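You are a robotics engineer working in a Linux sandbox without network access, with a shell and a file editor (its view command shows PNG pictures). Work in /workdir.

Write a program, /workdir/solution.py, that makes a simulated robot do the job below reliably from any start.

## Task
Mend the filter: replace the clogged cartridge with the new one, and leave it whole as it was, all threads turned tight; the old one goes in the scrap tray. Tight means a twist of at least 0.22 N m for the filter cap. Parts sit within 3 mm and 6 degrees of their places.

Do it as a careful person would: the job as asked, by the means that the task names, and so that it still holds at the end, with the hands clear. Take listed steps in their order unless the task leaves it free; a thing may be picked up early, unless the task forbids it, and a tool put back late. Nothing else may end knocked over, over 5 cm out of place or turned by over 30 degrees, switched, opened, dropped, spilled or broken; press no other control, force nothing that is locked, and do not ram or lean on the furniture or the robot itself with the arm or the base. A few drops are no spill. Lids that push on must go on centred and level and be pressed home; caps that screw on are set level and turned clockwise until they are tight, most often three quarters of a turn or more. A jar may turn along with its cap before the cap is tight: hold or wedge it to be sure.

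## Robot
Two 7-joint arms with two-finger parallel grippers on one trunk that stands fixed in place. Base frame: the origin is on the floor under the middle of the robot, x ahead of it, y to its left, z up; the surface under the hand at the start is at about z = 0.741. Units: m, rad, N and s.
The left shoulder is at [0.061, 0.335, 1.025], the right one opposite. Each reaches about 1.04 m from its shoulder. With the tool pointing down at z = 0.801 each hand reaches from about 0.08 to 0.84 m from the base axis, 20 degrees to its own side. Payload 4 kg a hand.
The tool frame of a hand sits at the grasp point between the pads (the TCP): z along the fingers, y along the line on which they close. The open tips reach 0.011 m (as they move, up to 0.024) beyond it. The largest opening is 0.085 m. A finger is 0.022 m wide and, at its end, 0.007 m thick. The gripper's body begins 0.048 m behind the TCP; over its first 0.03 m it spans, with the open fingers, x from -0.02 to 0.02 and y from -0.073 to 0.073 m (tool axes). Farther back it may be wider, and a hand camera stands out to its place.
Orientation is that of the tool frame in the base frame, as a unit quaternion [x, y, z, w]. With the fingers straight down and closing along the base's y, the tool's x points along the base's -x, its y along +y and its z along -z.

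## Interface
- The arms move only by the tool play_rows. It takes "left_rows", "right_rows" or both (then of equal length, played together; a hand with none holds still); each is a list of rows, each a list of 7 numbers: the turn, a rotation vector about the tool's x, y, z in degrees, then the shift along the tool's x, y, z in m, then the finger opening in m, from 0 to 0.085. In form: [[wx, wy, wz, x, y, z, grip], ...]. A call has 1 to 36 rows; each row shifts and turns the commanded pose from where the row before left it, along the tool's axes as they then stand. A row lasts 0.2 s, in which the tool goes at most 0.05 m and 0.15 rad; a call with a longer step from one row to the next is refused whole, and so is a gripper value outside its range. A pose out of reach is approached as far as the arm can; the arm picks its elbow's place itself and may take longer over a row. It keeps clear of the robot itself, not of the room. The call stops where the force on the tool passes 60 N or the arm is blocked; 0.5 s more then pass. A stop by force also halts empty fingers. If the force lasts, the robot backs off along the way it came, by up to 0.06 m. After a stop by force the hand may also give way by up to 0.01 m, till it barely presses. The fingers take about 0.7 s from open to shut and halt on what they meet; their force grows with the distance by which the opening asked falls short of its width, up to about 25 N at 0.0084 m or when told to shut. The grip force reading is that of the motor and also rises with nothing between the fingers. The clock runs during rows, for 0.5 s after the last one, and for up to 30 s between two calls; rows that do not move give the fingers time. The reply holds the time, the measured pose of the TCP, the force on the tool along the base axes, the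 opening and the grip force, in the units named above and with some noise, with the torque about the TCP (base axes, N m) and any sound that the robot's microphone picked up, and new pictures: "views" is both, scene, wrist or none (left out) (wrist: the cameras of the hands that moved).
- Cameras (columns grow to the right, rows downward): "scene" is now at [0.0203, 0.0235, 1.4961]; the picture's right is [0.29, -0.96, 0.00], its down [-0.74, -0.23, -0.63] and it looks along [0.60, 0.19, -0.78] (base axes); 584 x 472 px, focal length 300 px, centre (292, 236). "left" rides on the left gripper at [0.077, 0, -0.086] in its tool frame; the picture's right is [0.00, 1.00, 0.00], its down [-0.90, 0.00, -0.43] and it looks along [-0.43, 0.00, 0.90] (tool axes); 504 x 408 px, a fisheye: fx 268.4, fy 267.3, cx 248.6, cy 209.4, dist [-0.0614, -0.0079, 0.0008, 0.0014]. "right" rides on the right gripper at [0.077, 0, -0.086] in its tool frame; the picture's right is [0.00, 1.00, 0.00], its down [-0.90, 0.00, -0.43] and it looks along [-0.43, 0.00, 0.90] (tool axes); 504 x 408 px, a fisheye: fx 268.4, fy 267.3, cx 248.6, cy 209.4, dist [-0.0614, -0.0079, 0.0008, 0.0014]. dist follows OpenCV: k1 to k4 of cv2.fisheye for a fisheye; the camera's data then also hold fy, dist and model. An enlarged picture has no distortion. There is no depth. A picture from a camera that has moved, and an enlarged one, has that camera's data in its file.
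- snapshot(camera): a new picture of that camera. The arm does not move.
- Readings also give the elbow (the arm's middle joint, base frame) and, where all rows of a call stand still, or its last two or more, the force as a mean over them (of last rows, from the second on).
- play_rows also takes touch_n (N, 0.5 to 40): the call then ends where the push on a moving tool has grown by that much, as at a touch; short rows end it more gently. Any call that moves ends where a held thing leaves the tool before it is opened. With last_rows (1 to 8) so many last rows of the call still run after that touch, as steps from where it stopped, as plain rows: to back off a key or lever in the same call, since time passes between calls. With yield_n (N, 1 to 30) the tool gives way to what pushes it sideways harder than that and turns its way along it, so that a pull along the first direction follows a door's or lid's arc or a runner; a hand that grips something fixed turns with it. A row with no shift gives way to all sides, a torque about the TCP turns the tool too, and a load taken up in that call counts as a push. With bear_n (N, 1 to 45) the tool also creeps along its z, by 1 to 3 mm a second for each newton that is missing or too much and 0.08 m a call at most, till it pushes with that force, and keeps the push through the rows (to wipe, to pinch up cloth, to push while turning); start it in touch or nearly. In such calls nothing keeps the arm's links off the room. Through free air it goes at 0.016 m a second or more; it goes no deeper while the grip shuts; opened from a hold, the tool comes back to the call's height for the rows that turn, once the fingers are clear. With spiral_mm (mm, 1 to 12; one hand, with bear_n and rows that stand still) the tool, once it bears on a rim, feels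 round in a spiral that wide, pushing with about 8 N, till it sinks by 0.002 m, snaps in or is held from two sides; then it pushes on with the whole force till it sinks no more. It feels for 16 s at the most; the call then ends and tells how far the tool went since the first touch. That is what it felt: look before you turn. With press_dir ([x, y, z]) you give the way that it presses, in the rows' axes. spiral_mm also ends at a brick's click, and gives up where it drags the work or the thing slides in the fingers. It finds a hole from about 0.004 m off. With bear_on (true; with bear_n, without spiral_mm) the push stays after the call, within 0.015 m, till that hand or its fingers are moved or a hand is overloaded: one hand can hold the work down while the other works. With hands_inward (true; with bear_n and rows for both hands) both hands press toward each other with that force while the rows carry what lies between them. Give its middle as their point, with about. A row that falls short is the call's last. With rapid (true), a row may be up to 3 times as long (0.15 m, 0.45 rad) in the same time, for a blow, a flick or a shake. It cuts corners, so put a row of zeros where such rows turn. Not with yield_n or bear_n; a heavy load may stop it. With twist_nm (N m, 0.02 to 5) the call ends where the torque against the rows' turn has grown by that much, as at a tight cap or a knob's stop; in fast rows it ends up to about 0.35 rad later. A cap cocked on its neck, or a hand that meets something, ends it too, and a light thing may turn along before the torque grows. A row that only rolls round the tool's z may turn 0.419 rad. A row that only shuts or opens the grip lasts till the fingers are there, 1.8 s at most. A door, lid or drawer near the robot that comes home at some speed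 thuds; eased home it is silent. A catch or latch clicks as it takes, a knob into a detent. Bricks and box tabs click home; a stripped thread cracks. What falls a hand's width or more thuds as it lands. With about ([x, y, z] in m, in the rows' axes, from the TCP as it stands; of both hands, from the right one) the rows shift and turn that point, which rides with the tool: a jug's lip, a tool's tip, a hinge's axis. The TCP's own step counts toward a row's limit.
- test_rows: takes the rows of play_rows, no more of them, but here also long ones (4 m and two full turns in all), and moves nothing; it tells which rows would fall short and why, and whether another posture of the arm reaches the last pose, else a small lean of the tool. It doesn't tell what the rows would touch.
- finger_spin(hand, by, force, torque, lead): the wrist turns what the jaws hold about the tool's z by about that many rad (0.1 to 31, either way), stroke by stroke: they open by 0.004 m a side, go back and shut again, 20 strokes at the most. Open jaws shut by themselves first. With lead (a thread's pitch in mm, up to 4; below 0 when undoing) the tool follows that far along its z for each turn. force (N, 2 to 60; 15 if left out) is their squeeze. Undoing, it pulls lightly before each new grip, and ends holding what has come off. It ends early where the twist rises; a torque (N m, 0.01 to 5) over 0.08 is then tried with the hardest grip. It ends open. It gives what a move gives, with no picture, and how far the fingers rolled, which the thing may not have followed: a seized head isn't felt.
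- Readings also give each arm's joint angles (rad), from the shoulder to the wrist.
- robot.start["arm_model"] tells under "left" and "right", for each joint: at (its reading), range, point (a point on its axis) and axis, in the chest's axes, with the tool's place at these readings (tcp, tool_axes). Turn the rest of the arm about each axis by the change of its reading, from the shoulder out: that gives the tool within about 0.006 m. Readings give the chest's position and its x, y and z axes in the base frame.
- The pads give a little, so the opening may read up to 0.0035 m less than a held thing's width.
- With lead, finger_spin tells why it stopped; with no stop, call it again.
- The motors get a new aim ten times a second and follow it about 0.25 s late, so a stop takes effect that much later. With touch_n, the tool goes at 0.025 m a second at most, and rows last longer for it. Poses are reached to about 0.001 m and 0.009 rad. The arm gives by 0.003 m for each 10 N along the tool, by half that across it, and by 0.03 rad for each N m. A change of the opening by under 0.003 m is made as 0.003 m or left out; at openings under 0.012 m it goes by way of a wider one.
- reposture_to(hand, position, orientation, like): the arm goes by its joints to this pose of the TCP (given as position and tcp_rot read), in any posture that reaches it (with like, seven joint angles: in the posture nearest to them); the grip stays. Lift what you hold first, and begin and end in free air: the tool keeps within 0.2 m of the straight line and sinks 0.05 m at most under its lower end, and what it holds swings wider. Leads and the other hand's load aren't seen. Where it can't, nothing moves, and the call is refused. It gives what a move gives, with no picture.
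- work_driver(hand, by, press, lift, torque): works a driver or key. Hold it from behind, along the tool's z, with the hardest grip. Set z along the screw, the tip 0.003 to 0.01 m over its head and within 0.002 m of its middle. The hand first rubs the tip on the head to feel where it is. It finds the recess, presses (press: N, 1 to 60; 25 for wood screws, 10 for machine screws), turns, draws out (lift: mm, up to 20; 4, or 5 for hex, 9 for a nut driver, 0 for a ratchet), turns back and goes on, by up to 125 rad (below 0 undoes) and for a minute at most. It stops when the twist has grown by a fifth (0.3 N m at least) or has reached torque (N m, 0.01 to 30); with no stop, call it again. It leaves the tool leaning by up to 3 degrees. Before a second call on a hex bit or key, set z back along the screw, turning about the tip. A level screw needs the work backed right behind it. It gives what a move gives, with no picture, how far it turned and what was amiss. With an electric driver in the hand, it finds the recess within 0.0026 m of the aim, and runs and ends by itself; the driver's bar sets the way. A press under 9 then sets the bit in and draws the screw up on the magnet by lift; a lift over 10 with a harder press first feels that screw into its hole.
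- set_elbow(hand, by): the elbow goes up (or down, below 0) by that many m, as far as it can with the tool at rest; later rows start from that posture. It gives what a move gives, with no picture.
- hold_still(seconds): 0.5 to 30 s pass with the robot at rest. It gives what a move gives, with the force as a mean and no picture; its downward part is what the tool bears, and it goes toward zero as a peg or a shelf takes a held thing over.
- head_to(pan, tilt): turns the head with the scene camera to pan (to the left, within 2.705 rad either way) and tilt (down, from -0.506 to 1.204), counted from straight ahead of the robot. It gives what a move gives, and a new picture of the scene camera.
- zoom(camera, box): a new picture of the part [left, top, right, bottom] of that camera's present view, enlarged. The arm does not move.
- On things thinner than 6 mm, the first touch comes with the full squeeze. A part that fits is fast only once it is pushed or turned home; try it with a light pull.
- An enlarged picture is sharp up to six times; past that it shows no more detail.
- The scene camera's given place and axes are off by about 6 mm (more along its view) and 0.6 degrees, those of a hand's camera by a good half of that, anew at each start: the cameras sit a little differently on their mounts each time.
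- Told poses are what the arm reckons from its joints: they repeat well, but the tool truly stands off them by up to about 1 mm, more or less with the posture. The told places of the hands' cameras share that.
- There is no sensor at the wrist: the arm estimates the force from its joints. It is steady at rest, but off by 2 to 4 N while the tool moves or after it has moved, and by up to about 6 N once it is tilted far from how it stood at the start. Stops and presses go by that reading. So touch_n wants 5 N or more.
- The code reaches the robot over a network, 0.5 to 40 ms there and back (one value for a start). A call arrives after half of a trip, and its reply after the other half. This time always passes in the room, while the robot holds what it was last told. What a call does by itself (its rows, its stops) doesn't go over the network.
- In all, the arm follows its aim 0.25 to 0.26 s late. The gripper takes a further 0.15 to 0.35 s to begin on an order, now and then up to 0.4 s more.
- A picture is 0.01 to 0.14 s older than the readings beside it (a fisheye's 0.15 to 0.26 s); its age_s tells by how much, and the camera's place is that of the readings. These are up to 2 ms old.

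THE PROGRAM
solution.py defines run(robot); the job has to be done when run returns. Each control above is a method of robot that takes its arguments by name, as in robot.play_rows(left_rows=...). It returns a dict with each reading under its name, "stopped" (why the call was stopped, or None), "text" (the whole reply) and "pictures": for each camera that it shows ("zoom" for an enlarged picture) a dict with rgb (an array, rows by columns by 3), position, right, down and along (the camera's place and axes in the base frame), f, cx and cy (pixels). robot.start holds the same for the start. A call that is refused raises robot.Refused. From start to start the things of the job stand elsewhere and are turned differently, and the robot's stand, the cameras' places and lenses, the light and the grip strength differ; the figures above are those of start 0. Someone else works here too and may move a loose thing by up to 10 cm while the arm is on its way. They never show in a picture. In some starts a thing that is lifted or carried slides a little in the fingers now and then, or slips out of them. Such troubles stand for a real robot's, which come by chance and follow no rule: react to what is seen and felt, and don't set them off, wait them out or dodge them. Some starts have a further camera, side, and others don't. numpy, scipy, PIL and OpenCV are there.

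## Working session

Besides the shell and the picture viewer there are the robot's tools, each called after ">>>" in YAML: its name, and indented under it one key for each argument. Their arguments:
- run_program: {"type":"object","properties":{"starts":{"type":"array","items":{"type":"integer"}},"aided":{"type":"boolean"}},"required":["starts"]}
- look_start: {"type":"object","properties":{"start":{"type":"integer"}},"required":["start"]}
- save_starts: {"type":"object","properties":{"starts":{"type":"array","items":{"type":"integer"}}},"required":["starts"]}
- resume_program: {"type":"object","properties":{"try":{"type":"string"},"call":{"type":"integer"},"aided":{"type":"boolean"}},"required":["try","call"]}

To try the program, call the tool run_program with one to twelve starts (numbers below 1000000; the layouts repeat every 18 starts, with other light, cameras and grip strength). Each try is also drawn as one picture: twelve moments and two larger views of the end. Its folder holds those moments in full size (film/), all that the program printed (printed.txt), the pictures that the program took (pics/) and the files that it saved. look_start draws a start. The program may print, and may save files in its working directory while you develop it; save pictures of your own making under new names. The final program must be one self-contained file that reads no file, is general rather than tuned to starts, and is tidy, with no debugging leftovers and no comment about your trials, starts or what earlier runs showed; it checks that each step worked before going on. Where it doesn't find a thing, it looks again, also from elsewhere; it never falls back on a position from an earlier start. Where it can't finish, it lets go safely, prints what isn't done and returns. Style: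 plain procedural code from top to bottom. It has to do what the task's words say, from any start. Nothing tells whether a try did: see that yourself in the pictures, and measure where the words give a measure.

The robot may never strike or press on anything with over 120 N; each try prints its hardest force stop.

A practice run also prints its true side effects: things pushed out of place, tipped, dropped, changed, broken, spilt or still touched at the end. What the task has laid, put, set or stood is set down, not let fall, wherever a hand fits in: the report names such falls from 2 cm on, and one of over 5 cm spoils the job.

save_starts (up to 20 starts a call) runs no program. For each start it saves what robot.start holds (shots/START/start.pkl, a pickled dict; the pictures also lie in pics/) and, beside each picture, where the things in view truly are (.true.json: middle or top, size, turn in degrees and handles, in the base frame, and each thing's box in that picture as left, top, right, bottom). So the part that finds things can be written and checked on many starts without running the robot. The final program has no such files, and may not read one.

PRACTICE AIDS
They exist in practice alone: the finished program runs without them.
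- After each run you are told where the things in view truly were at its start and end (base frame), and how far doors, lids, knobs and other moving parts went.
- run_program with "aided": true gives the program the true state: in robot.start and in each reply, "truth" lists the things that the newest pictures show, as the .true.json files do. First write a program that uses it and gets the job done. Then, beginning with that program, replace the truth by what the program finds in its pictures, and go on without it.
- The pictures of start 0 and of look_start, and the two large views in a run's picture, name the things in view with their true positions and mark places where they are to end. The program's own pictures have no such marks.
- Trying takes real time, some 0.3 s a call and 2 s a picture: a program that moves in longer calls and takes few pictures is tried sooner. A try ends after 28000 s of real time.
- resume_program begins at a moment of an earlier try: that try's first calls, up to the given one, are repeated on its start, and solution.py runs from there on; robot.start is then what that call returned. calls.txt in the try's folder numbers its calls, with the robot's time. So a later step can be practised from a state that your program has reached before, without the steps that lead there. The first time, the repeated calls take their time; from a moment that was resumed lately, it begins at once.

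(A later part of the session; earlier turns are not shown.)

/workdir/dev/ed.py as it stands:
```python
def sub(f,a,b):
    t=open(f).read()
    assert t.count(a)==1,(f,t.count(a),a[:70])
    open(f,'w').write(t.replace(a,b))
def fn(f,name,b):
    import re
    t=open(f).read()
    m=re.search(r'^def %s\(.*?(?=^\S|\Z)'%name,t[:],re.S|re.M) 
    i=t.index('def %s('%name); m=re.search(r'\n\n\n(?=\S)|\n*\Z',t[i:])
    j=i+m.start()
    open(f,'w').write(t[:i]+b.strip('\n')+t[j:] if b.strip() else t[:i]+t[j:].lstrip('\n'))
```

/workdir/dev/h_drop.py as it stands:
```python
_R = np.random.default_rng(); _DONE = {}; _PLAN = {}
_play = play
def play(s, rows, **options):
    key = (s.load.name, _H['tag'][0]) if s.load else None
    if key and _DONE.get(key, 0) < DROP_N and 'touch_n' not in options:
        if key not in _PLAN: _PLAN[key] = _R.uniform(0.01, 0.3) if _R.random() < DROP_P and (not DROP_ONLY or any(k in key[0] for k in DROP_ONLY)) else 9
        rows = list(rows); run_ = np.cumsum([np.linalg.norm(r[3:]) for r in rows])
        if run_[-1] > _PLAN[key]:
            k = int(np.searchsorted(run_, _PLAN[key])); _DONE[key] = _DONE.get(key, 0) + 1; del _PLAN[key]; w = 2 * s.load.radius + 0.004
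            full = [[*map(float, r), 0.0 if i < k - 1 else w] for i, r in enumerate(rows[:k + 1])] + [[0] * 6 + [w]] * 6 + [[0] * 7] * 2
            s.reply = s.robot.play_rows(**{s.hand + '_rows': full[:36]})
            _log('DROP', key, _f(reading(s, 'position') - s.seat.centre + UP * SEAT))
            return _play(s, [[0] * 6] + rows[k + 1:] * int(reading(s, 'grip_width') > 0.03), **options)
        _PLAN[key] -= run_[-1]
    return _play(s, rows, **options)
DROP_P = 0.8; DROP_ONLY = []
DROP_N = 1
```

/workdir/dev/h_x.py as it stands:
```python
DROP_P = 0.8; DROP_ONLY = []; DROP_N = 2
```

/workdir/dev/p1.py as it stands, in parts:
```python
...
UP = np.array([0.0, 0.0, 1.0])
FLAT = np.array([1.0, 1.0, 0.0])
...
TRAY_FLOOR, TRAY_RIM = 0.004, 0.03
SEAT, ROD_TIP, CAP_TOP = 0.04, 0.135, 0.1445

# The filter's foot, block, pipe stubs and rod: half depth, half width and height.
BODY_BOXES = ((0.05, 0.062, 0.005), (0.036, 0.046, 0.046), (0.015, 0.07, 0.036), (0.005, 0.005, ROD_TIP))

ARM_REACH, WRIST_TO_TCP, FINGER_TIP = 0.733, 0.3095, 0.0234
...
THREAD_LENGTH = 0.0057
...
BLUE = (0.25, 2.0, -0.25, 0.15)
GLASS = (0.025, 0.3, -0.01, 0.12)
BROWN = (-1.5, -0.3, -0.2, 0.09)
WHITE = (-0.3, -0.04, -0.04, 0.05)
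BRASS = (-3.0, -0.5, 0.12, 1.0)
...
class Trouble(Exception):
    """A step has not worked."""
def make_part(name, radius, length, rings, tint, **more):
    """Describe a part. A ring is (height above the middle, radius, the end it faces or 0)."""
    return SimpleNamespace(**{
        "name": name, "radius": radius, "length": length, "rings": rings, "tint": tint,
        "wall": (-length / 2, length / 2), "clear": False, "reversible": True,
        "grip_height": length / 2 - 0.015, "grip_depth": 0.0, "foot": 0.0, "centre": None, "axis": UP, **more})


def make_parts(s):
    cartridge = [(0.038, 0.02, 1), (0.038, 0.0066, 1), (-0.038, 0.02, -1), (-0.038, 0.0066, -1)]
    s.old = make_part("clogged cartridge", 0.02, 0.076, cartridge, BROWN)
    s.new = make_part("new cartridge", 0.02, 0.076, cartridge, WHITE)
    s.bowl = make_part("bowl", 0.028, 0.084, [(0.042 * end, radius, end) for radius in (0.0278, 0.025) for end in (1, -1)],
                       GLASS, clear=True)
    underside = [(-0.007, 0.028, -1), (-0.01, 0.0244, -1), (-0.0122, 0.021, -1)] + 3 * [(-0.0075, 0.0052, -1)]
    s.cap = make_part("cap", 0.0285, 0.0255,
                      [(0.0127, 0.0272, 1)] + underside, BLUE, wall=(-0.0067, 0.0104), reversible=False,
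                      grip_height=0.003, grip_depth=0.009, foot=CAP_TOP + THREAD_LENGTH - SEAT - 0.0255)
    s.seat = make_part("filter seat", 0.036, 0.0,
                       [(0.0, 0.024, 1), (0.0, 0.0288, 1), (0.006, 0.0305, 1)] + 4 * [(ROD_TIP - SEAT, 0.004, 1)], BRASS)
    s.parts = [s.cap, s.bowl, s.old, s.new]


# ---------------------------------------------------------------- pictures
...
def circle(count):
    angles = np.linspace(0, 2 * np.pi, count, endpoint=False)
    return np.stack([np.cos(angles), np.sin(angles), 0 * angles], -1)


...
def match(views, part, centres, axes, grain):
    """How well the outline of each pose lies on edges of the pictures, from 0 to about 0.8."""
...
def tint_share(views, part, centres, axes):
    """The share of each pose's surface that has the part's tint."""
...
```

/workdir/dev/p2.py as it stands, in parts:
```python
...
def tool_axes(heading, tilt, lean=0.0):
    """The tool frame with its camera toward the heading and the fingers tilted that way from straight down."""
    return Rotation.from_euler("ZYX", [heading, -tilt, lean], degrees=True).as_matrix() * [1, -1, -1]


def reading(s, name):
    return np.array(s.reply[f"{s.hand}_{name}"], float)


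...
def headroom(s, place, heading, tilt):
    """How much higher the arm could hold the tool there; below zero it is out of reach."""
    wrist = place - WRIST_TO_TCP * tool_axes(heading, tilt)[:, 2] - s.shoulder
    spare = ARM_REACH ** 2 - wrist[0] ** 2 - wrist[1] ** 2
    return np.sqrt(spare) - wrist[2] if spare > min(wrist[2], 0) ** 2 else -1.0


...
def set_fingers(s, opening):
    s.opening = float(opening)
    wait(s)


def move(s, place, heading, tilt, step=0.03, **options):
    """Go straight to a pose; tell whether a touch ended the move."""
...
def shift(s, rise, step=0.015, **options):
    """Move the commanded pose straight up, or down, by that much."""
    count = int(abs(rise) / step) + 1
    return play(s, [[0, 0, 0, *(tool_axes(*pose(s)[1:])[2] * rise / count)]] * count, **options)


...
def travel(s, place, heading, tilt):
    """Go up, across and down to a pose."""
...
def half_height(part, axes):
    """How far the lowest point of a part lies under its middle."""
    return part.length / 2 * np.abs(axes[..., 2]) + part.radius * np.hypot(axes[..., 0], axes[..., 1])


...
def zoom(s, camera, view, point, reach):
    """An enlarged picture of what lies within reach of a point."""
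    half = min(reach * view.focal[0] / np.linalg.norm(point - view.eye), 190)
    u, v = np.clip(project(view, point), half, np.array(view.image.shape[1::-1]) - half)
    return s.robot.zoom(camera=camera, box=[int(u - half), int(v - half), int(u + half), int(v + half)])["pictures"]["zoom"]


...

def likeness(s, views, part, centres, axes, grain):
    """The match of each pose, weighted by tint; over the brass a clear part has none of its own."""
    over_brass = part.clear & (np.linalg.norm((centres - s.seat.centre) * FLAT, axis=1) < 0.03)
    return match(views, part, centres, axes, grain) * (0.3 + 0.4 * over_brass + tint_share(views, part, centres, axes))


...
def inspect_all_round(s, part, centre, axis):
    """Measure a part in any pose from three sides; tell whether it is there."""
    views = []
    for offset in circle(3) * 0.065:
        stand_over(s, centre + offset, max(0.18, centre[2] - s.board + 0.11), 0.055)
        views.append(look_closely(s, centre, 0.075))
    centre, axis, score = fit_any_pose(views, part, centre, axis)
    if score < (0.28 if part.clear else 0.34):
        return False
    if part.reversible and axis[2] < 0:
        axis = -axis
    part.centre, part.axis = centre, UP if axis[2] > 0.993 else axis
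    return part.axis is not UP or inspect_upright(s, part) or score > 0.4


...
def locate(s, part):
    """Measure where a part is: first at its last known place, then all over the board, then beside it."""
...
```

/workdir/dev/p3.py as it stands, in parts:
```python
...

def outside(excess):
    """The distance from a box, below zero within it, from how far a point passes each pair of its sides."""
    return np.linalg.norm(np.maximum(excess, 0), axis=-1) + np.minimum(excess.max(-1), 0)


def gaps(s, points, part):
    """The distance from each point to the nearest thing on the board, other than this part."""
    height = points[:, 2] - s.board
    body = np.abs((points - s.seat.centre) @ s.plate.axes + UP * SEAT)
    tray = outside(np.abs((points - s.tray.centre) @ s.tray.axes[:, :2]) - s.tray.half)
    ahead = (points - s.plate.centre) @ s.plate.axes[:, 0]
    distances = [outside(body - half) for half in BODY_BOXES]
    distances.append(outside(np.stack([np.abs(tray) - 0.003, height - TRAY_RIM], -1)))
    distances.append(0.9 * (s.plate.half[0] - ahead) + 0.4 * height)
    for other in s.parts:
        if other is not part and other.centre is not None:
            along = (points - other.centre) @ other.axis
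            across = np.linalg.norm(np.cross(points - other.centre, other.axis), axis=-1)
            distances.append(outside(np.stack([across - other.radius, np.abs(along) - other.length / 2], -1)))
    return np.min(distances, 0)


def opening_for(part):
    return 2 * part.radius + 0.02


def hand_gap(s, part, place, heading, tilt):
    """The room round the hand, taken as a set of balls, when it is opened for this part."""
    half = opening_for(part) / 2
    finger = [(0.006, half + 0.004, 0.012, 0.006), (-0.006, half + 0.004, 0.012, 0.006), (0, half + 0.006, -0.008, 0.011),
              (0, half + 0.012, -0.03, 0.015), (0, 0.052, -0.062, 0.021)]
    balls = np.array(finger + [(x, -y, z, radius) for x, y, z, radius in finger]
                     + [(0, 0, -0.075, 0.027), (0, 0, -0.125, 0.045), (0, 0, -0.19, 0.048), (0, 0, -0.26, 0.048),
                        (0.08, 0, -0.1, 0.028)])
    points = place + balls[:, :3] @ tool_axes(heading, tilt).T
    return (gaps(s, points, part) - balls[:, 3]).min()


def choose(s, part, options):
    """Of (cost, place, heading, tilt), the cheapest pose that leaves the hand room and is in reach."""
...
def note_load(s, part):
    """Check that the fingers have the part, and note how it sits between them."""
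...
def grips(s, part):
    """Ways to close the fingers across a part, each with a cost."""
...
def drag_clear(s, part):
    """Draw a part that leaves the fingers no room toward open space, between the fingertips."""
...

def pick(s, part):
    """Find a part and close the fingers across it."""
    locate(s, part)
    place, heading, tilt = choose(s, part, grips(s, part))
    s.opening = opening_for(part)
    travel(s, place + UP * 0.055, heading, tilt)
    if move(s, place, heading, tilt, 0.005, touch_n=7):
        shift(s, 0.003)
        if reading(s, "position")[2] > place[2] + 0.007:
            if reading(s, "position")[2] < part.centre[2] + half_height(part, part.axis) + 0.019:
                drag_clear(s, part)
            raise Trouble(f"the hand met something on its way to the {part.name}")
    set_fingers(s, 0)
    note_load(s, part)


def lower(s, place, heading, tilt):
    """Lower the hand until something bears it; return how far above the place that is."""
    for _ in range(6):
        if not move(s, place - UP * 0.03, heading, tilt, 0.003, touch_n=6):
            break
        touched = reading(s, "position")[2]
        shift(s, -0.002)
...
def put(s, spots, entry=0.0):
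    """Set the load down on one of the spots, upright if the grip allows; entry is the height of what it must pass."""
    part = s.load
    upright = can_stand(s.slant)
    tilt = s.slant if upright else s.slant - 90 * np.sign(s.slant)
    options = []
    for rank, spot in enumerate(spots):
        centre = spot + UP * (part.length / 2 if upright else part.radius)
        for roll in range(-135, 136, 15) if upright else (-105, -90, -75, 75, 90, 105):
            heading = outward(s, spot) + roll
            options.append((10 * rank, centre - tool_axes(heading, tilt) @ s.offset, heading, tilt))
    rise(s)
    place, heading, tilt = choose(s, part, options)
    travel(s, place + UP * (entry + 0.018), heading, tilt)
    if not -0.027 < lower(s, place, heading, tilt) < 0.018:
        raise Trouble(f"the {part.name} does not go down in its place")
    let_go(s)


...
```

```bash
cd /workdir/dev && cat > e20.py <<'EOF'
from ed import *
sub('p1.py','''# The filter's foot, block, pipe stubs and rod: half depth, half width and height.
BODY_BOXES = ((0.05, 0.062, 0.005), (0.036, 0.046, 0.046), (0.015, 0.07, 0.036), (0.005, 0.005, ROD_TIP))
''','''# Half depth, half width and height of the filter's foot, block and pipe stubs, and of its rod.
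BODY_BOXES = [(0.05, 0.062, 0.005), (0.036, 0.046, 0.046), (0.015, 0.07, 0.036)]
ROD_BOX = (0.005, 0.005, ROD_TIP)
''')
fn('p2.py','likeness','''
def outside(excess):
    """The distance from a box, below zero within it, from how far a point passes each pair of its sides."""
    return np.linalg.norm(np.maximum(excess, 0), axis=-1) + np.minimum(excess.max(-1), 0)


def filter_gap(s, points, boxes):
    """The distance from each point to the nearest of these boxes of the filter."""
    local = np.abs((points - s.seat.centre) @ s.plate.axes + UP * SEAT)
    return np.min([outside(local - half) for half in boxes], 0)


def likeness(s, views, part, centres, axes, grain):
    """The match of each possible pose, weighted by tint; over the brass a clear part has none of its own."""
    over_brass = part.clear & (np.linalg.norm((centres - s.seat.centre) * FLAT, axis=1) < 0.03)
    weight = 0.3 + 0.4 * over_brass + tint_share(views, part, centres, axes)
    return match(views, part, centres, axes, grain) * weight * (filter_gap(s, centres, BODY_BOXES) > 0)
''')
sub('p2.py','''    if score < (0.28 if part.clear else 0.34):
''','''    if score < (0.28 if part.clear else 0.34) or filter_gap(s, centre, BODY_BOXES) < 0:
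''')
fn('p3.py','outside','')
sub('p3.py','''    body = np.abs((points - s.seat.centre) @ s.plate.axes + UP * SEAT)
''','')
sub('p3.py','''    distances = [outside(body - half) for half in BODY_BOXES]
    distances.append(outside(np.stack([np.abs(tray) - 0.003, height - TRAY_RIM], -1)))
    distances.append(0.9 * (s.plate.half[0] - ahead) + 0.4 * height)
''','''    distances = [filter_gap(s, points, BODY_BOXES + [ROD_BOX]),
                 outside(np.stack([np.abs(tray) - 0.003, height - TRAY_RIM], -1)),
                 0.9 * (s.plate.half[0] - ahead) + 0.4 * height]
''')
fn('p3.py','pick','''
def pick(s, part):
    """Find a part and close the fingers across it."""
    locate(s, part)
    place, heading, tilt = choose(s, part, grips(s, part))
    crest = part.centre[2] + half_height(part, part.axis)
    s.opening = opening_for(part)
    travel(s, place + UP * 0.055, heading, tilt)
    if move(s, place, heading, tilt, 0.005, touch_n=7):
        shift(s, 0.003)
        if reading(s, "position")[2] > place[2] + 0.007:
            if reading(s, "position")[2] < crest + 0.019:
                drag_clear(s, part)
            raise Trouble(f"the hand met something on its way to the {part.name}")
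    set_fingers(s, 0)
    if reading(s, "grip_width") > 2 * part.radius + 0.0015 and crest < s.board + 0.065:
        set_fingers(s, opening_for(part))
        move(s, place * FLAT + UP * (crest + 0.012), heading, tilt, 0.005)
        drag_clear(s, part)
        raise Trouble(f"the fingers had more than the {part.name} between them")
    note_load(s, part)
''')
sub('p3.py','''    travel(s, place + UP * (entry + 0.018), heading, tilt)
    if not -0.027 < lower(s, place, heading, tilt) < 0.018:
''','''    slide = 0.036 if s.doubt else 0.018
    travel(s, place + UP * min(entry + slide, headroom(s, place, heading, tilt)), heading, tilt)
    if not -0.027 < lower(s, place, heading, tilt) < slide:
''')
EOF
python e20.py && echo 'DROP_P = 0.5; DROP_ONLY = []; DROP_N = 1' > h_x.py && ./mk.sh h_drop.py h_x.py && python -m pyflakes sol.py; awk 'length>120' sol.py
```

```text
1167 ../solution.py
    s.bowl = make_part("bowl", 0.028, 0.084, [(0.042 * end, radius, end) for radius in (0.0278, 0.025) for end in (1, -1)],
                       [(0.0, 0.024, 1), (0.0, 0.0288, 1), (0.006, 0.0305, 1)] + 4 * [(ROD_TIP - SEAT, 0.004, 1)], BRASS)
    rings = [top + circle(96) * radius - UP * depth for radius, depth in ((0.027, 0), (0.0288, 0.0024), (0.0288, 0.0195))]
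        hand=s.hand, position=place.tolist(), orientation=Rotation.from_matrix(tool_axes(heading, 0)).as_quat().tolist(),
    return s.robot.zoom(camera=camera, box=[int(u - half), int(v - half), int(u + half), int(v + half)])["pictures"]["zoom"]
    finger = [(0.006, half + 0.004, 0.012, 0.006), (-0.006, half + 0.004, 0.012, 0.006), (0, half + 0.006, -0.008, 0.011),
python3.13: No module named pyflakes
```

```bash
cd /workdir/dev && cat > e21.py <<'EOF'
from ed import *
fn('p1.py','make_parts','''
def make_parts(s):
    cartridge = [(0.038 * end, radius, end) for end in (1, -1) for radius in (0.02, 0.0066)]
    bowl = [(0.042 * end, radius, end) for end in (1, -1) for radius in (0.0278, 0.025)]
    underside = [(-0.007, 0.028, -1), (-0.01, 0.0244, -1), (-0.0122, 0.021, -1)] + 3 * [(-0.0075, 0.0052, -1)]
    seat = [(0.0, 0.024, 1), (0.0, 0.0288, 1), (0.006, 0.0305, 1)] + 4 * [(ROD_TIP - SEAT, 0.004, 1)]
    s.old = make_part("clogged cartridge", 0.02, 0.076, cartridge, BROWN)
    s.new = make_part("new cartridge", 0.02, 0.076, cartridge, WHITE)
    s.bowl = make_part("bowl", 0.028, 0.084, bowl, GLASS, clear=True)
    s.cap = make_part("cap", 0.0285, 0.0255, [(0.0127, 0.0272, 1)] + underside, BLUE,
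                      wall=(-0.0067, 0.0104), reversible=False, grip_height=0.003, grip_depth=0.009,
                      foot=CAP_TOP + THREAD_LENGTH - SEAT - 0.0255)
    s.seat = make_part("filter seat", 0.036, 0.0, seat, BRASS)
    s.parts = [s.cap, s.bowl, s.old, s.new]
''')
sub('p2.py','''    rings = [top + circle(96) * radius - UP * depth for radius, depth in ((0.027, 0), (0.0288, 0.0024), (0.0288, 0.0195))]
''','''    profile = ((0.027, 0.0), (0.0288, 0.0024), (0.0288, 0.0195))
    rings = [top + circle(96) * radius - UP * depth for radius, depth in profile]
''')
sub('p2.py','''        hand=s.hand, position=place.tolist(), orientation=Rotation.from_matrix(tool_axes(heading, 0)).as_quat().tolist(),
''','''        hand=s.hand, position=place.tolist(),
        orientation=Rotation.from_matrix(tool_axes(heading, 0)).as_quat().tolist(),
''')
sub('p2.py','''    return s.robot.zoom(camera=camera, box=[int(u - half), int(v - half), int(u + half), int(v + half)])["pictures"]["zoom"]
''','''    box = [int(u - half), int(v - half), int(u + half), int(v + half)]
    return s.robot.zoom(camera=camera, box=box)["pictures"]["zoom"]
''')
sub('p3.py','''    finger = [(0.006, half + 0.004, 0.012, 0.006), (-0.006, half + 0.004, 0.012, 0.006), (0, half + 0.006, -0.008, 0.011),
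              (0, half + 0.012, -0.03, 0.015), (0, 0.052, -0.062, 0.021)]
''','''    finger = [(0.006, half + 0.004, 0.012, 0.006), (-0.006, half + 0.004, 0.012, 0.006),
              (0, half + 0.006, -0.008, 0.011), (0, half + 0.012, -0.03, 0.015), (0, 0.052, -0.062, 0.021)]
''')
EOF
python e21.py && ./mk.sh h_drop.py h_x.py; awk 'length>120' sol.py; grep -n -B3 -A3 "^def cap_hull" sol.py | head -12
```

```text
1170 ../solution.py
206-    return centres[0], axes[0], scores.max()
207-
208-
209:def cap_hull(view, top):
210-    """How far the blue patch at the cap's top reaches in each direction of the picture."""
211-    spot = tuple(map(float, project(view, top)))
212-    patches = [c for c in contours(tinted(view, (0.2, *BLUE[1:]))) if cv2.contourArea(c) > 1500]
```

>>> run_program:
  starts: [100,101,102,103,104,105,106,107,108,109,110,111]
  aided: true

```text
start 100: the program ran to its end; ended at 661 s after 400 calls; force stops 0; side effects: none; picture: runs/020_start100/film.png
truly, at the start (base frame, m): new cartridge middle [0.511, 0.247, 0.794], turned -76.0 degrees; filter bowl middle [0.469, 0.068, 0.838], turned -86.0 degrees; filter cap middle [0.469, 0.068, 0.888], turned -86.0 degrees; clogged cartridge middle [0.469, 0.068, 0.834], turned -86.0 degrees; scrap tray top [0.471, -0.09, 0.76], turned -86.0 degrees; scrap tray middle [0.471, -0.09, 0.771], turned -86.0 degrees; filter body middle [0.469, 0.068, 0.824], turned -86.0 degrees; filter work board middle [0.529, 0.073, 0.752], turned -86.0 degrees; green coupling middle [0.504, 0.389, 0.764], turned -120.0 degrees; filter leaflet middle [0.697, 0.085, 0.889], turned -86.0 degrees
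truly, at the end (base frame, m): new cartridge middle [0.468, 0.069, 0.834], turned -103.0 degrees; filter bowl middle [0.469, 0.069, 0.838], turned -105.0 degrees; filter cap middle [0.469, 0.068, 0.888], turned 173.0 degrees; clogged cartridge middle [0.473, -0.09, 0.798], turned -98.0 degrees; scrap tray top [0.471, -0.09, 0.76], turned -86.0 degrees; filter body middle [0.469, 0.068, 0.824], turned -86.0 degrees; scrap tray middle [0.471, -0.09, 0.771], turned -86.0 degrees; filter work board middle [0.529, 0.073, 0.752], turned -86.0 degrees; filter leaflet middle [0.697, 0.085, 0.889], turned -86.0 degrees
[35] the work board is nowhere to be seen
[170] the new cartridge slipped out of the fingers
[259] the bowl slipped out of the fingers
[398] The filter is mended.
calls 400 time 661.3 hand left cpu 21

start 101: the program ran to its end; ended at 558 s after 330 calls; force stops 0; side effects: none; picture: runs/020_start101/film.png
truly, at the start (base frame, m): new cartridge middle [0.401, 0.164, 0.785], turned 159.0 degrees; filter bowl middle [0.496, 0.0, 0.829], turned -91.0 degrees; filter cap middle [0.496, 0.0, 0.878], turned -91.0 degrees; clogged cartridge middle [0.496, 0.0, 0.825], turned -91.0 degrees; scrap tray top [0.482, -0.158, 0.751], turned -91.0 degrees; scrap tray middle [0.482, -0.158, 0.762], turned -91.0 degrees; filter body middle [0.496, 0.0, 0.814], turned -91.0 degrees; green coupling middle [0.563, 0.316, 0.755], turned -126.0 degrees; filter work board middle [0.556, -0.002, 0.742], turned -91.0 degrees; filter leaflet middle [0.725, -0.006, 0.879], turned -91.0 degrees; orange coupling middle [0.657, 0.314, 0.755], turned -122.0 degrees; blue coupling middle [0.611, 0.375, 0.755], turned -94.0 degrees
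truly, at the end (base frame, m): new cartridge middle [0.496, 0.001, 0.825], turned 147.0 degrees; filter bowl middle [0.495, 0.0, 0.829], turned -79.0 degrees; filter cap middle [0.496, 0.0, 0.878], turned -12.0 degrees; clogged cartridge middle [0.483, -0.157, 0.789], turned -103.0 degrees; scrap tray top [0.482, -0.158, 0.751], turned -91.0 degrees; filter body middle [0.496, 0.0, 0.814], turned -92.0 degrees; scrap tray middle [0.482, -0.158, 0.762], turned -91.0 degrees; filter work board middle [0.556, -0.001, 0.742], turned -91.0 degrees
[188] the bowl slipped out of the fingers
[328] The filter is mended.
calls 330 time 558.1 hand left cpu 12

start 102: the program ran to its end; ended at 928 s after 577 calls; force stops 0; side effects: none; picture: runs/020_start102/film.png
truly, at the start (base frame, m): new cartridge middle [0.507, 0.174, 0.788], turned -135.0 degrees; filter bowl middle [0.598, -0.008, 0.832], turned -84.0 degrees; filter cap middle [0.598, -0.008, 0.882], turned -84.0 degrees; clogged cartridge middle [0.598, -0.008, 0.828], turned -84.0 degrees; scrap tray top [0.606, -0.166, 0.754], turned -84.0 degrees; scrap tray middle [0.606, -0.166, 0.765], turned -84.0 degrees; filter body middle [0.598, -0.008, 0.817], turned -84.0 degrees
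truly, at the end (base frame, m): new cartridge middle [0.599, -0.008, 0.828], turned 2.0 degrees; filter bowl middle [0.597, -0.009, 0.832], turned -67.0 degrees; filter cap middle [0.598, -0.008, 0.882], turned -144.0 degrees; clogged cartridge middle [0.609, -0.167, 0.792], turned -93.0 degrees; scrap tray top [0.606, -0.166, 0.754], turned -84.0 degrees; filter body middle [0.598, -0.008, 0.817], turned -84.0 degrees; filter work board middle [0.658, -0.001, 0.745], turned -84.0 degrees; scrap tray middle [0.606, -0.166, 0.765], turned -84.0 degrees
[92] the cap slipped out of the fingers
[148] the bowl slipped out of the fingers
[237] the new cartridge slipped out of the fingers
[435] the new cartridge does not stand upright
[575] The filter is mended.
calls 577 time 928.4 hand left cpu 29

start 103: the program ran to its end; ended at 1008 s after 602 calls; force stops 0; side effects: none; picture: runs/020_start103/film.png
truly, at the start (base frame, m): new cartridge middle [0.524, 0.124, 0.783], turned -112.0 degrees; filter bowl middle [0.642, -0.002, 0.827], turned -86.0 degrees; filter cap middle [0.642, -0.002, 0.876], turned -86.0 degrees; clogged cartridge middle [0.642, -0.002, 0.823], turned -86.0 degrees; scrap tray top [0.642, -0.161, 0.749], turned -86.0 degrees; scrap tray middle [0.642, -0.161, 0.76], turned -86.0 degrees; filter body middle [0.642, -0.002, 0.812], turned -86.0 degrees; green coupling middle [0.68, 0.318, 0.753], turned -121.0 degrees
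truly, at the end (base frame, m): new cartridge middle [0.642, -0.002, 0.823], turned 42.0 degrees; filter bowl middle [0.641, -0.002, 0.827], turned 91.0 degrees; filter cap middle [0.642, -0.002, 0.876], turned 179.0 degrees; clogged cartridge middle [0.642, -0.161, 0.787], turned -97.0 degrees; scrap tray top [0.643, -0.16, 0.749], turned -86.0 degrees; filter body middle [0.642, -0.002, 0.812], turned -86.0 degrees
[111] the bowl slipped out of the fingers
[197] the new cartridge slipped out of the fingers
[286] the new cartridge does not go down in its place
[479] the cap slipped out of the fingers
[600] The filter is mended.
calls 602 time 1007.5 hand left cpu 31

start 104: the program ran to its end; ended at 596 s after 356 calls; force stops 0; side effects: none; picture: runs/020_start104/film.png
truly, at the start (base frame, m): new cartridge middle [0.522, 0.35, 0.787], turned 80.0 degrees; filter bowl middle [0.495, 0.14, 0.831], turned -85.0 degrees; filter cap middle [0.495, 0.14, 0.881], turned -85.0 degrees; clogged cartridge middle [0.495, 0.14, 0.827], turned -85.0 degrees; scrap tray top [0.498, -0.019, 0.753], turned -85.0 degrees; green coupling middle [0.528, 0.461, 0.757], turned -120.0 degrees; blue coupling middle [0.57, 0.525, 0.757], turned -88.0 degrees; orange coupling middle [0.622, 0.469, 0.757], turned -116.0 degrees; pink coupling middle [0.664, 0.532, 0.757], turned -88.0 degrees; green tube middle [0.511, 0.673, 0.752]; inlet block middle [0.784, 0.519, 0.788], turned -85.0 degrees; orange tube middle [0.605, 0.68, 0.752]; scrap tray middle [0.498, -0.019, 0.764], turned -85.0 degrees; filter leaflet middle [0.723, 0.158, 0.881], turned -85.0 degrees; filter body middle [0.495, 0.14, 0.816], turned -85.0 degrees; filter work board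 middle [0.555, 0.145, 0.744], turned -85.0 degrees
truly, at the end (base frame, m): new cartridge middle [0.495, 0.139, 0.827], turned 53.0 degrees; filter bowl middle [0.495, 0.138, 0.831], turned -97.0 degrees; filter cap middle [0.494, 0.139, 0.881], turned -145.0 degrees; clogged cartridge middle [0.5, -0.018, 0.791], turned -99.0 degrees; scrap tray top [0.498, -0.019, 0.753], turned -85.0 degrees; filter body middle [0.494, 0.139, 0.816], turned -85.0 degrees; scrap tray middle [0.498, -0.019, 0.764], turned -85.0 degrees; filter work board middle [0.555, 0.145, 0.744], turned -85.0 degrees; filter leaflet middle [0.723, 0.158, 0.881], turned -85.0 degrees
[92] the cap slipped out of the fingers
[216] the bowl slipped out of the fingers
[354] The filter is mended.
calls 356 time 595.8 hand left cpu 16

start 105: the program ran to its end; ended at 619 s after 373 calls; force stops 0; side effects: none; picture: runs/020_start105/film.png
truly, at the start (base frame, m): new cartridge middle [0.502, 0.203, 0.778], turned -15.0 degrees; filter bowl middle [0.553, 0.062, 0.822], turned -88.0 degrees; filter cap middle [0.553, 0.062, 0.871], turned -88.0 degrees; clogged cartridge middle [0.553, 0.062, 0.818], turned -88.0 degrees; scrap tray top [0.548, -0.096, 0.744], turned -88.0 degrees; scrap tray middle [0.548, -0.096, 0.755], turned -88.0 degrees; filter body middle [0.553, 0.062, 0.807], turned -88.0 degrees; green coupling middle [0.602, 0.381, 0.748], turned -123.0 degrees; filter work board middle [0.613, 0.064, 0.735], turned -88.0 degrees; orange coupling middle [0.696, 0.384, 0.748], turned -118.0 degrees; blue coupling middle [0.647, 0.443, 0.748], turned -90.0 degrees; filter leaflet middle [0.781, 0.069, 0.872], turned -88.0 degrees
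truly, at the end (base frame, m): new cartridge middle [0.552, 0.062, 0.818], turned -28.0 degrees; filter bowl middle [0.553, 0.062, 0.822], turned -88.0 degrees; filter cap middle [0.553, 0.062, 0.871], turned -172.0 degrees; clogged cartridge middle [0.549, -0.118, 0.782], turned -142.0 degrees; scrap tray top [0.546, -0.119, 0.744], turned -78.0 degrees; filter body middle [0.553, 0.062, 0.807], turned -88.0 degrees; scrap tray middle [0.546, -0.119, 0.755], turned -78.0 degrees; filter work board middle [0.613, 0.064, 0.735], turned -88.0 degrees
[93] the cap slipped out of the fingers
[169] the clogged cartridge slipped out of the fingers
[371] The filter is mended.
calls 373 time 618.9 hand left cpu 17

start 106: the program ran to its end; ended at 1100 s after 924 calls; force stops 0; side effects: filter bowl on the floor; picture: runs/020_start106/film.png
truly, at the start (base frame, m): new cartridge middle [0.684, 0.175, 0.786], turned 72.0 degrees; filter bowl middle [0.654, -0.002, 0.83], turned -96.0 degrees; filter cap middle [0.654, -0.002, 0.88], turned -96.0 degrees; clogged cartridge middle [0.654, -0.002, 0.826], turned -96.0 degrees; scrap tray top [0.629, -0.158, 0.752], turned -96.0 degrees; scrap tray middle [0.629, -0.158, 0.763], turned -96.0 degrees; green coupling middle [0.743, 0.309, 0.756], turned -130.0 degrees; filter body middle [0.654, -0.002, 0.815], turned -96.0 degrees
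truly, at the end (base frame, m): new cartridge middle [0.684, 0.175, 0.786], turned 72.0 degrees; filter bowl middle [0.676, 0.362, 0.026], turned 173.0 degrees; filter cap middle [0.553, 0.119, 0.761], turned -162.0 degrees; clogged cartridge middle [0.654, -0.001, 0.826], turned -96.0 degrees; scrap tray top [0.629, -0.158, 0.752], turned -96.0 degrees; filter body middle [0.654, -0.001, 0.815], turned -96.0 degrees
[98] the cap slipped out of the fingers
[157] the arm did not get to its place
[164] the bowl slipped out of the fingers
[256] the bowl is nowhere to be seen
[922] Stopped because the bowl is nowhere to be seen. Not done: take the bow
calls 924 time 1100.1 hand left cpu 102

start 107: the program ran to its end; ended at 551 s after 331 calls; force stops 0; side effects: none; picture: runs/020_start107/film.png
truly, at the start (base frame, m): new cartridge middle [0.507, 0.235, 0.783], turned -126.0 degrees; filter bowl middle [0.526, 0.125, 0.827], turned -81.0 degrees; filter cap middle [0.526, 0.125, 0.877], turned -81.0 degrees; clogged cartridge middle [0.526, 0.125, 0.823], turned -81.0 degrees; scrap tray top [0.54, -0.033, 0.749], turned -81.0 degrees; scrap tray middle [0.54, -0.033, 0.76], turned -81.0 degrees; filter body middle [0.526, 0.125, 0.813], turned -81.0 degrees
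truly, at the end (base frame, m): new cartridge middle [0.527, 0.125, 0.823], turned -74.0 degrees; filter bowl middle [0.527, 0.125, 0.827], turned -79.0 degrees; filter cap middle [0.527, 0.124, 0.877], turned 4.0 degrees; clogged cartridge middle [0.541, -0.032, 0.787], turned -90.0 degrees; scrap tray top [0.54, -0.033, 0.749], turned -81.0 degrees; filter body middle [0.527, 0.124, 0.813], turned -77.0 degrees; scrap tray middle [0.54, -0.033, 0.76], turned -81.0 degrees; filter work board middle [0.585, 0.134, 0.741], turned -81.0 degrees; filter leaflet middle [0.752, 0.159, 0.878], turned -81.0 degrees
[167] the new cartridge slipped out of the fingers
[329] The filter is mended.
calls 331 time 551.4 hand left cpu 12

start 108: the program ran to its end; ended at 672 s after 409 calls; force stops 0; side effects: none; picture: runs/020_start108/film.png
truly, at the start (base frame, m): new cartridge middle [0.57, 0.248, 0.781], turned -20.0 degrees; filter bowl middle [0.544, 0.115, 0.825], turned -89.0 degrees; filter cap middle [0.544, 0.115, 0.875], turned -89.0 degrees; clogged cartridge middle [0.544, 0.115, 0.821], turned -89.0 degrees; scrap tray top [0.536, -0.043, 0.747], turned -89.0 degrees; scrap tray middle [0.536, -0.043, 0.758], turned -89.0 degrees; green coupling middle [0.598, 0.433, 0.751], turned -124.0 degrees; filter body middle [0.544, 0.115, 0.811], turned -89.0 degrees; filter work board middle [0.604, 0.116, 0.739], turned -89.0 degrees; blue coupling middle [0.645, 0.494, 0.751], turned -91.0 degrees; orange coupling middle [0.692, 0.435, 0.751], turned -119.0 degrees
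truly, at the end (base frame, m): new cartridge middle [0.544, 0.114, 0.821], turned -36.0 degrees; filter bowl middle [0.544, 0.114, 0.825], turned -87.0 degrees; filter cap middle [0.543, 0.114, 0.875], turned 168.0 degrees; clogged cartridge middle [0.539, -0.043, 0.785], turned -112.0 degrees; scrap tray top [0.536, -0.043, 0.747], turned -89.0 degrees; filter body middle [0.543, 0.114, 0.811], turned -90.0 degrees; scrap tray middle [0.536, -0.043, 0.758], turned -89.0 degrees; filter work board middle [0.604, 0.116, 0.739], turned -89.0 degrees
[128] the clogged cartridge slipped out of the fingers
[218] the bowl slipped out of the fingers
[286] the cap slipped out of the fingers
[407] The filter is mended.
calls 409 time 671.9 hand left cpu 21

start 109: the program ran to its end; ended at 573 s after 347 calls; force stops 0; side effects: none; picture: runs/020_start109/film.png
truly, at the start (base frame, m): new cartridge middle [0.453, 0.219, 0.789], turned 132.0 degrees; filter bowl middle [0.544, 0.053, 0.833], turned -78.0 degrees; filter cap middle [0.544, 0.053, 0.883], turned -78.0 degrees; clogged cartridge middle [0.544, 0.053, 0.829], turned -78.0 degrees; scrap tray top [0.566, -0.104, 0.755], turned -78.0 degrees; filter body middle [0.544, 0.053, 0.819], turned -78.0 degrees; green coupling middle [0.537, 0.375, 0.759], turned -113.0 degrees; filter work board middle [0.602, 0.065, 0.747], turned -78.0 degrees; scrap tray middle [0.566, -0.104, 0.766], turned -78.0 degrees; filter leaflet middle [0.768, 0.099, 0.884], turned -78.0 degrees
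truly, at the end (base frame, m): new cartridge middle [0.536, 0.056, 0.829], turned 133.0 degrees; filter bowl middle [0.536, 0.057, 0.833], turned -81.0 degrees; filter cap middle [0.537, 0.056, 0.883], turned -106.0 degrees; clogged cartridge middle [0.567, -0.104, 0.793], turned -89.0 degrees; scrap tray top [0.566, -0.104, 0.755], turned -78.0 degrees; filter body middle [0.537, 0.056, 0.819], turned -80.0 degrees; filter work board middle [0.602, 0.065, 0.747], turned -78.0 degrees; scrap tray middle [0.566, -0.104, 0.766], turned -78.0 degrees
[90] the cap slipped out of the fingers
[345] The filter is mended.
calls 347 time 573.0 hand left cpu 18

start 110: the program ran to its end; ended at 668 s after 416 calls; force stops 0; side effects: none; picture: runs/020_start110/film.png
truly, at the start (base frame, m): new cartridge middle [0.416, 0.283, 0.783], turned 57.0 degrees; filter bowl middle [0.495, 0.106, 0.827], turned -80.0 degrees; filter cap middle [0.495, 0.106, 0.877], turned -80.0 degrees; clogged cartridge middle [0.495, 0.106, 0.823], turned -80.0 degrees; scrap tray top [0.511, -0.052, 0.749], turned -80.0 degrees; scrap tray middle [0.511, -0.052, 0.76], turned -80.0 degrees; filter body middle [0.495, 0.106, 0.813], turned -80.0 degrees; green coupling middle [0.499, 0.429, 0.753], turned -115.0 degrees; filter leaflet middle [0.72, 0.144, 0.878], turned -80.0 degrees; orange coupling middle [0.592, 0.444, 0.753], turned -111.0 degrees; filter work board middle [0.554, 0.116, 0.741], turned -80.0 degrees; blue coupling middle [0.536, 0.496, 0.753], turned -83.0 degrees
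truly, at the end (base frame, m): new cartridge middle [0.496, 0.105, 0.823], turned 39.0 degrees; filter bowl middle [0.495, 0.106, 0.827], turned -83.0 degrees; filter cap middle [0.495, 0.105, 0.877], turned 164.0 degrees; clogged cartridge middle [0.512, -0.051, 0.787], turned -90.0 degrees; scrap tray top [0.511, -0.052, 0.749], turned -80.0 degrees; filter body middle [0.495, 0.105, 0.813], turned -79.0 degrees; scrap tray middle [0.511, -0.052, 0.76], turned -80.0 degrees; filter work board middle [0.554, 0.116, 0.741], turned -80.0 degrees; filter leaflet middle [0.72, 0.144, 0.878], turned -80.0 degrees
[159] the new cartridge slipped out of the fingers
[225] the bowl slipped out of the fingers
[293] the cap slipped out of the fingers
[414] The filter is mended.
calls 416 time 667.6 hand left cpu 21

start 111: the program ran to its end; ended at 1356 s after 889 calls; force stops 0; side effects: filter cap was dropped, not set down; filter bowl was dropped, not set down; filter clogged was dropped, not set down; picture: runs/020_start111/film.png
truly, at the start (base frame, m): new cartridge middle [0.583, 0.283, 0.788], turned 156.0 degrees; filter bowl middle [0.524, 0.073, 0.832], turned -87.0 degrees; filter cap middle [0.524, 0.073, 0.882], turned -87.0 degrees; clogged cartridge middle [0.524, 0.073, 0.828], turned -87.0 degrees; scrap tray top [0.521, -0.086, 0.754], turned -87.0 degrees; green coupling middle [0.567, 0.393, 0.758], turned -122.0 degrees; blue coupling middle [0.612, 0.455, 0.758], turned -90.0 degrees; orange coupling middle [0.661, 0.397, 0.758], turned -118.0 degrees; pink coupling middle [0.705, 0.459, 0.758], turned -90.0 degrees; green tube middle [0.558, 0.605, 0.753]; filter body middle [0.524, 0.073, 0.817], turned -87.0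 degrees; scrap tray middle [0.521, -0.086, 0.765], turned -87.0 degrees; orange tube middle [0.652, 0.609, 0.753]; inlet block middle [0.825, 0.442, 0.789], turned -87.0 degrees; filter leaflet middle [0.752, 0.084, 0.882], turned -87.0 degrees; filter work board middle [0.584, 0.076, 0.745], turned -87.0 degrees
truly, at the end (base frame, m): new cartridge middle [0.524, 0.073, 0.828], turned 125.0 degrees; filter bowl middle [0.523, 0.073, 0.832], turned -32.0 degrees; filter cap middle [0.523, 0.073, 0.882], turned -74.0 degrees; clogged cartridge middle [0.523, -0.085, 0.792], turned -147.0 degrees; scrap tray top [0.521, -0.085, 0.754], turned -87.0 degrees; filter body middle [0.523, 0.073, 0.817], turned -88.0 degrees; scrap tray middle [0.521, -0.085, 0.765], turned -87.0 degrees; filter work board middle [0.583, 0.076, 0.745], turned -87.0 degrees; filter leaflet middle [0.752, 0.084, 0.882], turned -87.0 degrees
[91] the cap slipped out of the fingers
[179] the bowl slipped out of the fingers
[232] the clogged cartridge slipped out of the fingers
[437] the clogged cartridge does not stand upright
[572] the new cartridge slipped out of the fingers
[676] the hand met something on its way to the bowl
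[757] the arm did not get to its place
[887] The filter is mended.
calls 889 time 1356.1 hand left cpu 49
```

```bash
cd /workdir && ls runs/020_start111; cd dev; python ev.py 020_start102 | head -40; python ev.py 020_start103 | head -40;  python ev.py 020_start111 | head -50
```

```text
calls.txt
data.pkl
film
film.png
log.txt
pics
printed.txt
solution.py
== 020_start102
  #91 DROP [-0.0917, 0.0587, 0.1818]
  #92 the cap slipped out of the fingers
      #115 cap rel [-91, 56, 13] t0 err [0, 0, 1] t0 sc 0.44
  #147 DROP [-0.0003, -0.0001, 0.1531]
  #148 the bowl slipped out of the fingers
      #171 bowl rel [0, -1, 82] t0 err [0, 0, 0] t179 sc 0.36
  #236 DROP [-0.0665, 0.1319, 0.2326]
  #237 the new cartridge slipped out of the fingers
      #264 new rel [-72, 72, 20] t90 err [0, 0, 0] t90 sc 0.51
  #272 the new cartridge slipped out of the fingers
      #300 new rel [-72, 86, 20] t90 err [0, -1, 0] t90 sc 0.52
      #329 new rel [33, 143, 20] t90 err [1, 0, -1] t89 sc 0.57
      #361 new rel [32, 144, 19] t90 err [0, 0, 0] t91 sc 0.55
      #390 new rel [33, 144, 19] t90 err [0, 0, 0] t90 sc 0.57
      #419 new rel [35, 143, 20] t90 err [0, 0, -1] t90 sc 0.55
  #435 the new cartridge does not stand upright
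  #575 The filter is mended.
== 020_start103
  #110 DROP [0.004, 0.0185, 0.2403]
  #111 the bowl slipped out of the fingers
      #133 bowl rel [97, 64, 27] t90 err [1, -1, 1] t90 sc 0.45
  #196 DROP [-0.026, 0.0275, 0.2323]
  #197 the new cartridge slipped out of the fingers
      #224 new rel [-84, 60, 20] t90 err [0, -1, 1] t91 sc 0.53
      #253 new rel [-100, 125, 20] t90 err [1, -1, 0] t90 sc 0.53
  #286 the new cartridge does not go down in its place
  #290 DROP [-0.0118, 0.0153, 0.2349]
  #291 the new cartridge slipped out of the fingers
      #318 new rel [-78, 174, 20] t90 err [1, -1, 0] t90 sc 0.55
  #369 DROP [0.0396, 0.1434, 0.1974]
  #370 the bowl slipped out of the fingers
      #398 bowl rel [15, 101, 44] t60 err [0, -1, 1] t59 sc 0.36
      #427 bowl rel [-102, 122, 28] t90 err [0, -1, 1] t90 sc 0.47
  #478 DROP [-0.136, 0.0232, 0.1398]
  #479 the cap slipped out of the fingers
      #502 cap rel [-135, 18, 12] t0 err [1, 0, 2] t3 sc 0.44
  #600 The filter is mended.
== 020_start111
  #91 the cap slipped out of the fingers
      #114 cap rel [-90, 170, 13] t180 err [1, 1, 1] t178 sc 0.61
      #143 cap rel [-115, 114, 29] t90 err [0, 2, 0] t90 sc 0.44
  #178 DROP [-0.0186, 0.0005, 0.2408]
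  #179 the bowl slipped out of the fingers
      #201 bowl rel [-180, -75, 28] t90 err [1, 1, 0] t89 sc 0.52
  #231 DROP [-0.0216, -0.048, 0.2397]
  #232 the clogged cartridge slipped out of the fingers
      #254 old rel [-104, -54, 20] t90 err [1, 0, 0] t90 sc 0.62
  #281 the clogged cartridge slipped out of the fingers
      #303 old rel [-59, 102, 20] t90 err [2, 1, -4] t90 sc 0.63
      #334 old rel [-7, 150, 19] t90 err [0, 1, 0] t90 sc 0.61
      #363 old rel [-8, 148, 19] t90 err [0, 1, 1] t90 sc 0.61
      #392 old rel [-8, 149, 19] t90 err [1, 1, 1] t90 sc 0.63
      #421 old rel [-8, 149, 19] t90 err [1, 1, 0] t91 sc 0.61
  #437 the clogged cartridge does not stand upright
      #453 old rel [-7, 148, 20] t90 err [0, 1, 0] t90 sc 0.63
      #482 old rel [-8, 149, 19] t90 err [0, 1, 0] t90 sc 0.62
      #511 old rel [-8, 148, 19] t90 err [1, 0, 1] t90 sc 0.60
  #571 DROP [0.0582, 0.2104, 0.2046]
  #572 the new cartridge slipped out of the fingers
      #600 new rel [58, 208, 38] t0 err [1, 1, 1] t1 sc 0.65
  #639 DROP [-0.0369, 0.0014, 0.2414]
  #640 the bowl slipped out of the fingers
      #667 bowl rel [-99, 40, 27] t90 err [0, 0, 1] t91 sc 0.46
  #676 the hand met something on its way to the bowl
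      #704 bowl rel [-129, 23, 28] t90 err [1, 1, 1] t90 sc 0.45
      #743 bowl rel [-126, 0, 28] t90 err [1, 0, 0] t90 sc 0.52
  #757 the arm did not get to its place
  #887 The filter is mended.
```

```bash
cd /workdir && awk '/#80 t/,/#93 t/' runs/020_start111/log.txt | cut -c1-200; echo ...; awk '/#334 t/,/#352 t/' runs/020_start111/log.txt | cut -c1-220
```

```text
      #80 t137.7 [0.5229, 0.0728, 0.9] F [-1.9, 2.0, 2.0] Tz 0.05 w 0.0581  
      #81 t138.4 [0.5229, 0.0728, 0.9] F [0.0, 0.9, -4.4] Tz 0.03 w 0.0581  
      #82 t140.1 [0.5229, 0.0728, 0.9] F [-0.4, 0.6, -0.2] Tz 0.02 w 0.0741  
      #83 t143.0 [0.5231, 0.0735, 0.9016] F [-0.8, 2.0, 0.3] Tz 0.16 w 0.0741  
      #84 t143.7 [0.5232, 0.0732, 0.8983] F [-1.5, 1.6, 1.1] Tz 0.23 w 0.0741  
      #85 t145.8 [0.5233, 0.0733, 0.8982] F [-1.6, 1.5, 1.1] Tz 0.18 w 0.0581  
      #86 t148.4 [0.5231, 0.0728, 0.8996] F [-0.9, 1.5, 1.6] Tz 0.21 w 0.0581  
      #87 t149.1 [0.523, 0.0734, 0.9011] F [-0.4, -0.4, -0.9] Tz 0.06 w 0.0581  
      #88 t150.6 [0.5236, 0.0733, 0.9092] F [-0.4, -0.3, -0.3] Tz 0.01 w 0.0581  
  > put <generator object free_spots a
      #89 t151.5 [0.5224, 0.0739, 0.934] F [-0.6, -0.2, 0.3] Tz -0.02 w 0.0581  
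    > choose cap ((0,[0.4073, 0.187, 0.7732],-157.4,0.273),(0,[0.4073, 0.187, 0.773
    < choose = ([0.4073, 0.187, 0.7732],-22.37,0.273) cap[0.5236, 0.0733, 0.8996][0.0, 0.0, 1.0]
      #91 t154.3 [0.4144, 0.1807, 0.9321] F [-0.6, 0.4, 0.1] Tz 0.11 w 0.0346 STOP >> ['heard: thud', 'stopped in row 12 (left hand): the held thing left the tool; the commanded pose is now the measur
> calm_down the cap slipped out of the fin
  PRINT Trying again: the cap slipped out of the fingers
    #92 t156.5 [0.4146, 0.1805, 0.9323] F [-0.3, 0.4, 0.7] Tz 0.05 w 0.0  
    #93 t157.8 [0.4146, 0.1805, 0.9323] F [-0.3, 0.2, 0.6] Tz 0.05 w 0.0122  
...
          #334 t503.4 [0.4316, 0.187, 0.9306] F [-0.3, 0.6, 2.7] Tz -0.05 w 0.0851  
        > fit_any_pose (.,.,.) clogged cartridge [0.5155, 0.2231, 0.7667] [-0.2333, -0.9724, 
        < fit_any_pose = ([0.5163, 0.2242, 0.7693],[0.2251, 0.9743, -0.0022],0.6142) clogged cartridge[0.5155, 0.2231, 0.7667][-0.23, -0.97, -0.0]
      < inspect_all_round = True clogged cartridge[0.5163, 0.2242, 0.7693][-0.23, -0.97, 0.0]
    < locate = None clogged cartridge[0.5163, 0.2242, 0.7693][-0.23, -0.97, 0.0]
    > choose clogged cartridge <generator object grips at 0x7
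    < choose = ([0.5141, 0.2147, 0.7756],-103,-25) clogged cartridge[0.5163, 0.2242, 0.7693][-0.23, -0.97, 0.0]
      #337 t505.6 [0.432, 0.1869, 0.9614] F [-0.3, 1.5, 1.2] Tz -0.06 w 0.0604  
      #338 t508.9 [0.5139, 0.2149, 0.9606] F [-0.6, 0.3, -1.3] Tz -0.06 w 0.0604  
      #339 t510.8 [0.5144, 0.2145, 0.8301] F [1.4, 0.2, 0.9] Tz 0.2 w 0.0604  
      #340 t513.5 [0.5147, 0.2145, 0.7753] F [2.2, -0.6, 0.7] Tz 0.17 w 0.0604  
      #341 t515.5 [0.5143, 0.2138, 0.7761] F [2.6, -0.5, 0.3] Tz 0.29 w 0.0384  
  > put <generator object free_spots a
      #342 t518.9 [0.5144, 0.2146, 0.9835] F [1.1, 0.9, -1.5] Tz 0.26 w 0.0384  
    > choose clogged cartridge ((0,[0.5106, 0.2133, 0.7777],-118.3,-25.13),(0,[0.51
    < choose = ([0.5132, 0.2124, 0.7777],-103.3,-25.13) clogged cartridge[0.5163, 0.2242, 0.7693][-0.23, -0.97, 0.0]
      #344 t519.6 [0.5129, 0.2123, 0.9833] F [1.7, 0.5, -1.4] Tz 0.3 w 0.0384  
      #345 t521.9 [0.5134, 0.2128, 0.8139] F [1.2, 0.5, 0.5] Tz 0.13 w 0.0384  
    > lower [0.5132, 0.2124, 0.7777] -103.3 -25.13
        #346 t525.6 [0.5127, 0.2132, 0.7761] F [1.0, -1.3, 0.0] Tz 0.3 w 0.0384 STOP 
        #347 t526.3 [0.5128, 0.2131, 0.7761] F [-0.3, 0.3, 5.4] Tz 0.31 w 0.0384  
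        #348 t527.0 [0.5129, 0.2125, 0.7764] F [1.2, -0.8, -0.9] Tz 0.22 w 0.0384  
    < lower = -0.001582
      #349 t528.6 [0.5129, 0.2126, 0.7766] F [0.9, -1.2, -0.5] Tz 0.21 w 0.0604  
      #350 t531.7 [0.5128, 0.2121, 0.9607] F [0.4, 0.4, -1.6] Tz 0.02 w 0.0604  
  < put = None
  > pick clogged cartridge
    > locate clogged cartridge
      > inspect_all_round clogged cartridge [0.5153, 0.2228, 0.7696] [-0.2316, -0.9728, 0.0021]
          #351 t535.2 [0.5266, 0.2333, 0.9613] F [-1.2, 1.2, 0.5] Tz 0.04 w 0.0851  
          #352 t536.1 [0.5263, 0.2343, 0.9311] F [-1.1, 0.6, 0.5] Tz 0.04 w 0.0851  
```

```bash
cd /workdir && cat runs/020_start111/printed.txt | head; sed -n '86,93p' runs/020_start111/calls.txt | cut -c1-250; grep -n -i -E "thud|sound|crack|click" runs/020_start111/log.txt | cut -c1-250
```

```text
[91] the cap slipped out of the fingers
[179] the bowl slipped out of the fingers
[232] the clogged cartridge slipped out of the fingers
[437] the clogged cartridge does not stand upright
[572] the new cartridge slipped out of the fingers
[676] the hand met something on its way to the bowl
[757] the arm did not get to its place
[887] The filter is mended.
calls 889 time 1356.1 hand left cpu 49
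86 148.4 s play_rows
87 149.1 s play_rows
88 150.6 s play_rows
89 151.5 s play_rows
90 151.6 s test_rows
91 154.3 s play_rows
92 156.5 s play_rows
93 157.8 s play_rows
112:      #91 t154.3 [0.4144, 0.1807, 0.9321] F [-0.6, 0.4, 0.1] Tz 0.11 w 0.0346 STOP >> ['heard: thud', 'stopped in row 12 (left hand): the held thing left the tool; the commanded pose is now the measured one']
316:    #231 t351.0 [0.5015, 0.0257, 0.9906] F [-1.4, 0.6, 0.7] Tz 0.14 w 0.0  >> ['heard: thud']
391:    #281 t428.5 [0.5171, 0.2219, 0.9842] F [-0.1, 1.2, 1.2] Tz 0.0 w 0.0251 STOP >> ['heard: thud', 'stopped in row 12 (left hand): the held thing left the tool; the commanded pose is now the measured one']
819:      #571 t857.2 [0.5817, 0.2838, 0.9555] F [-0.2, 1.5, 0.0] Tz 0.05 w 0.0  >> ['heard: thud']
932:      #639 t949.8 [0.4862, 0.075, 0.9923] F [0.3, 1.1, 1.2] Tz 0.04 w 0.0  >> ['heard: thud, thud']
```

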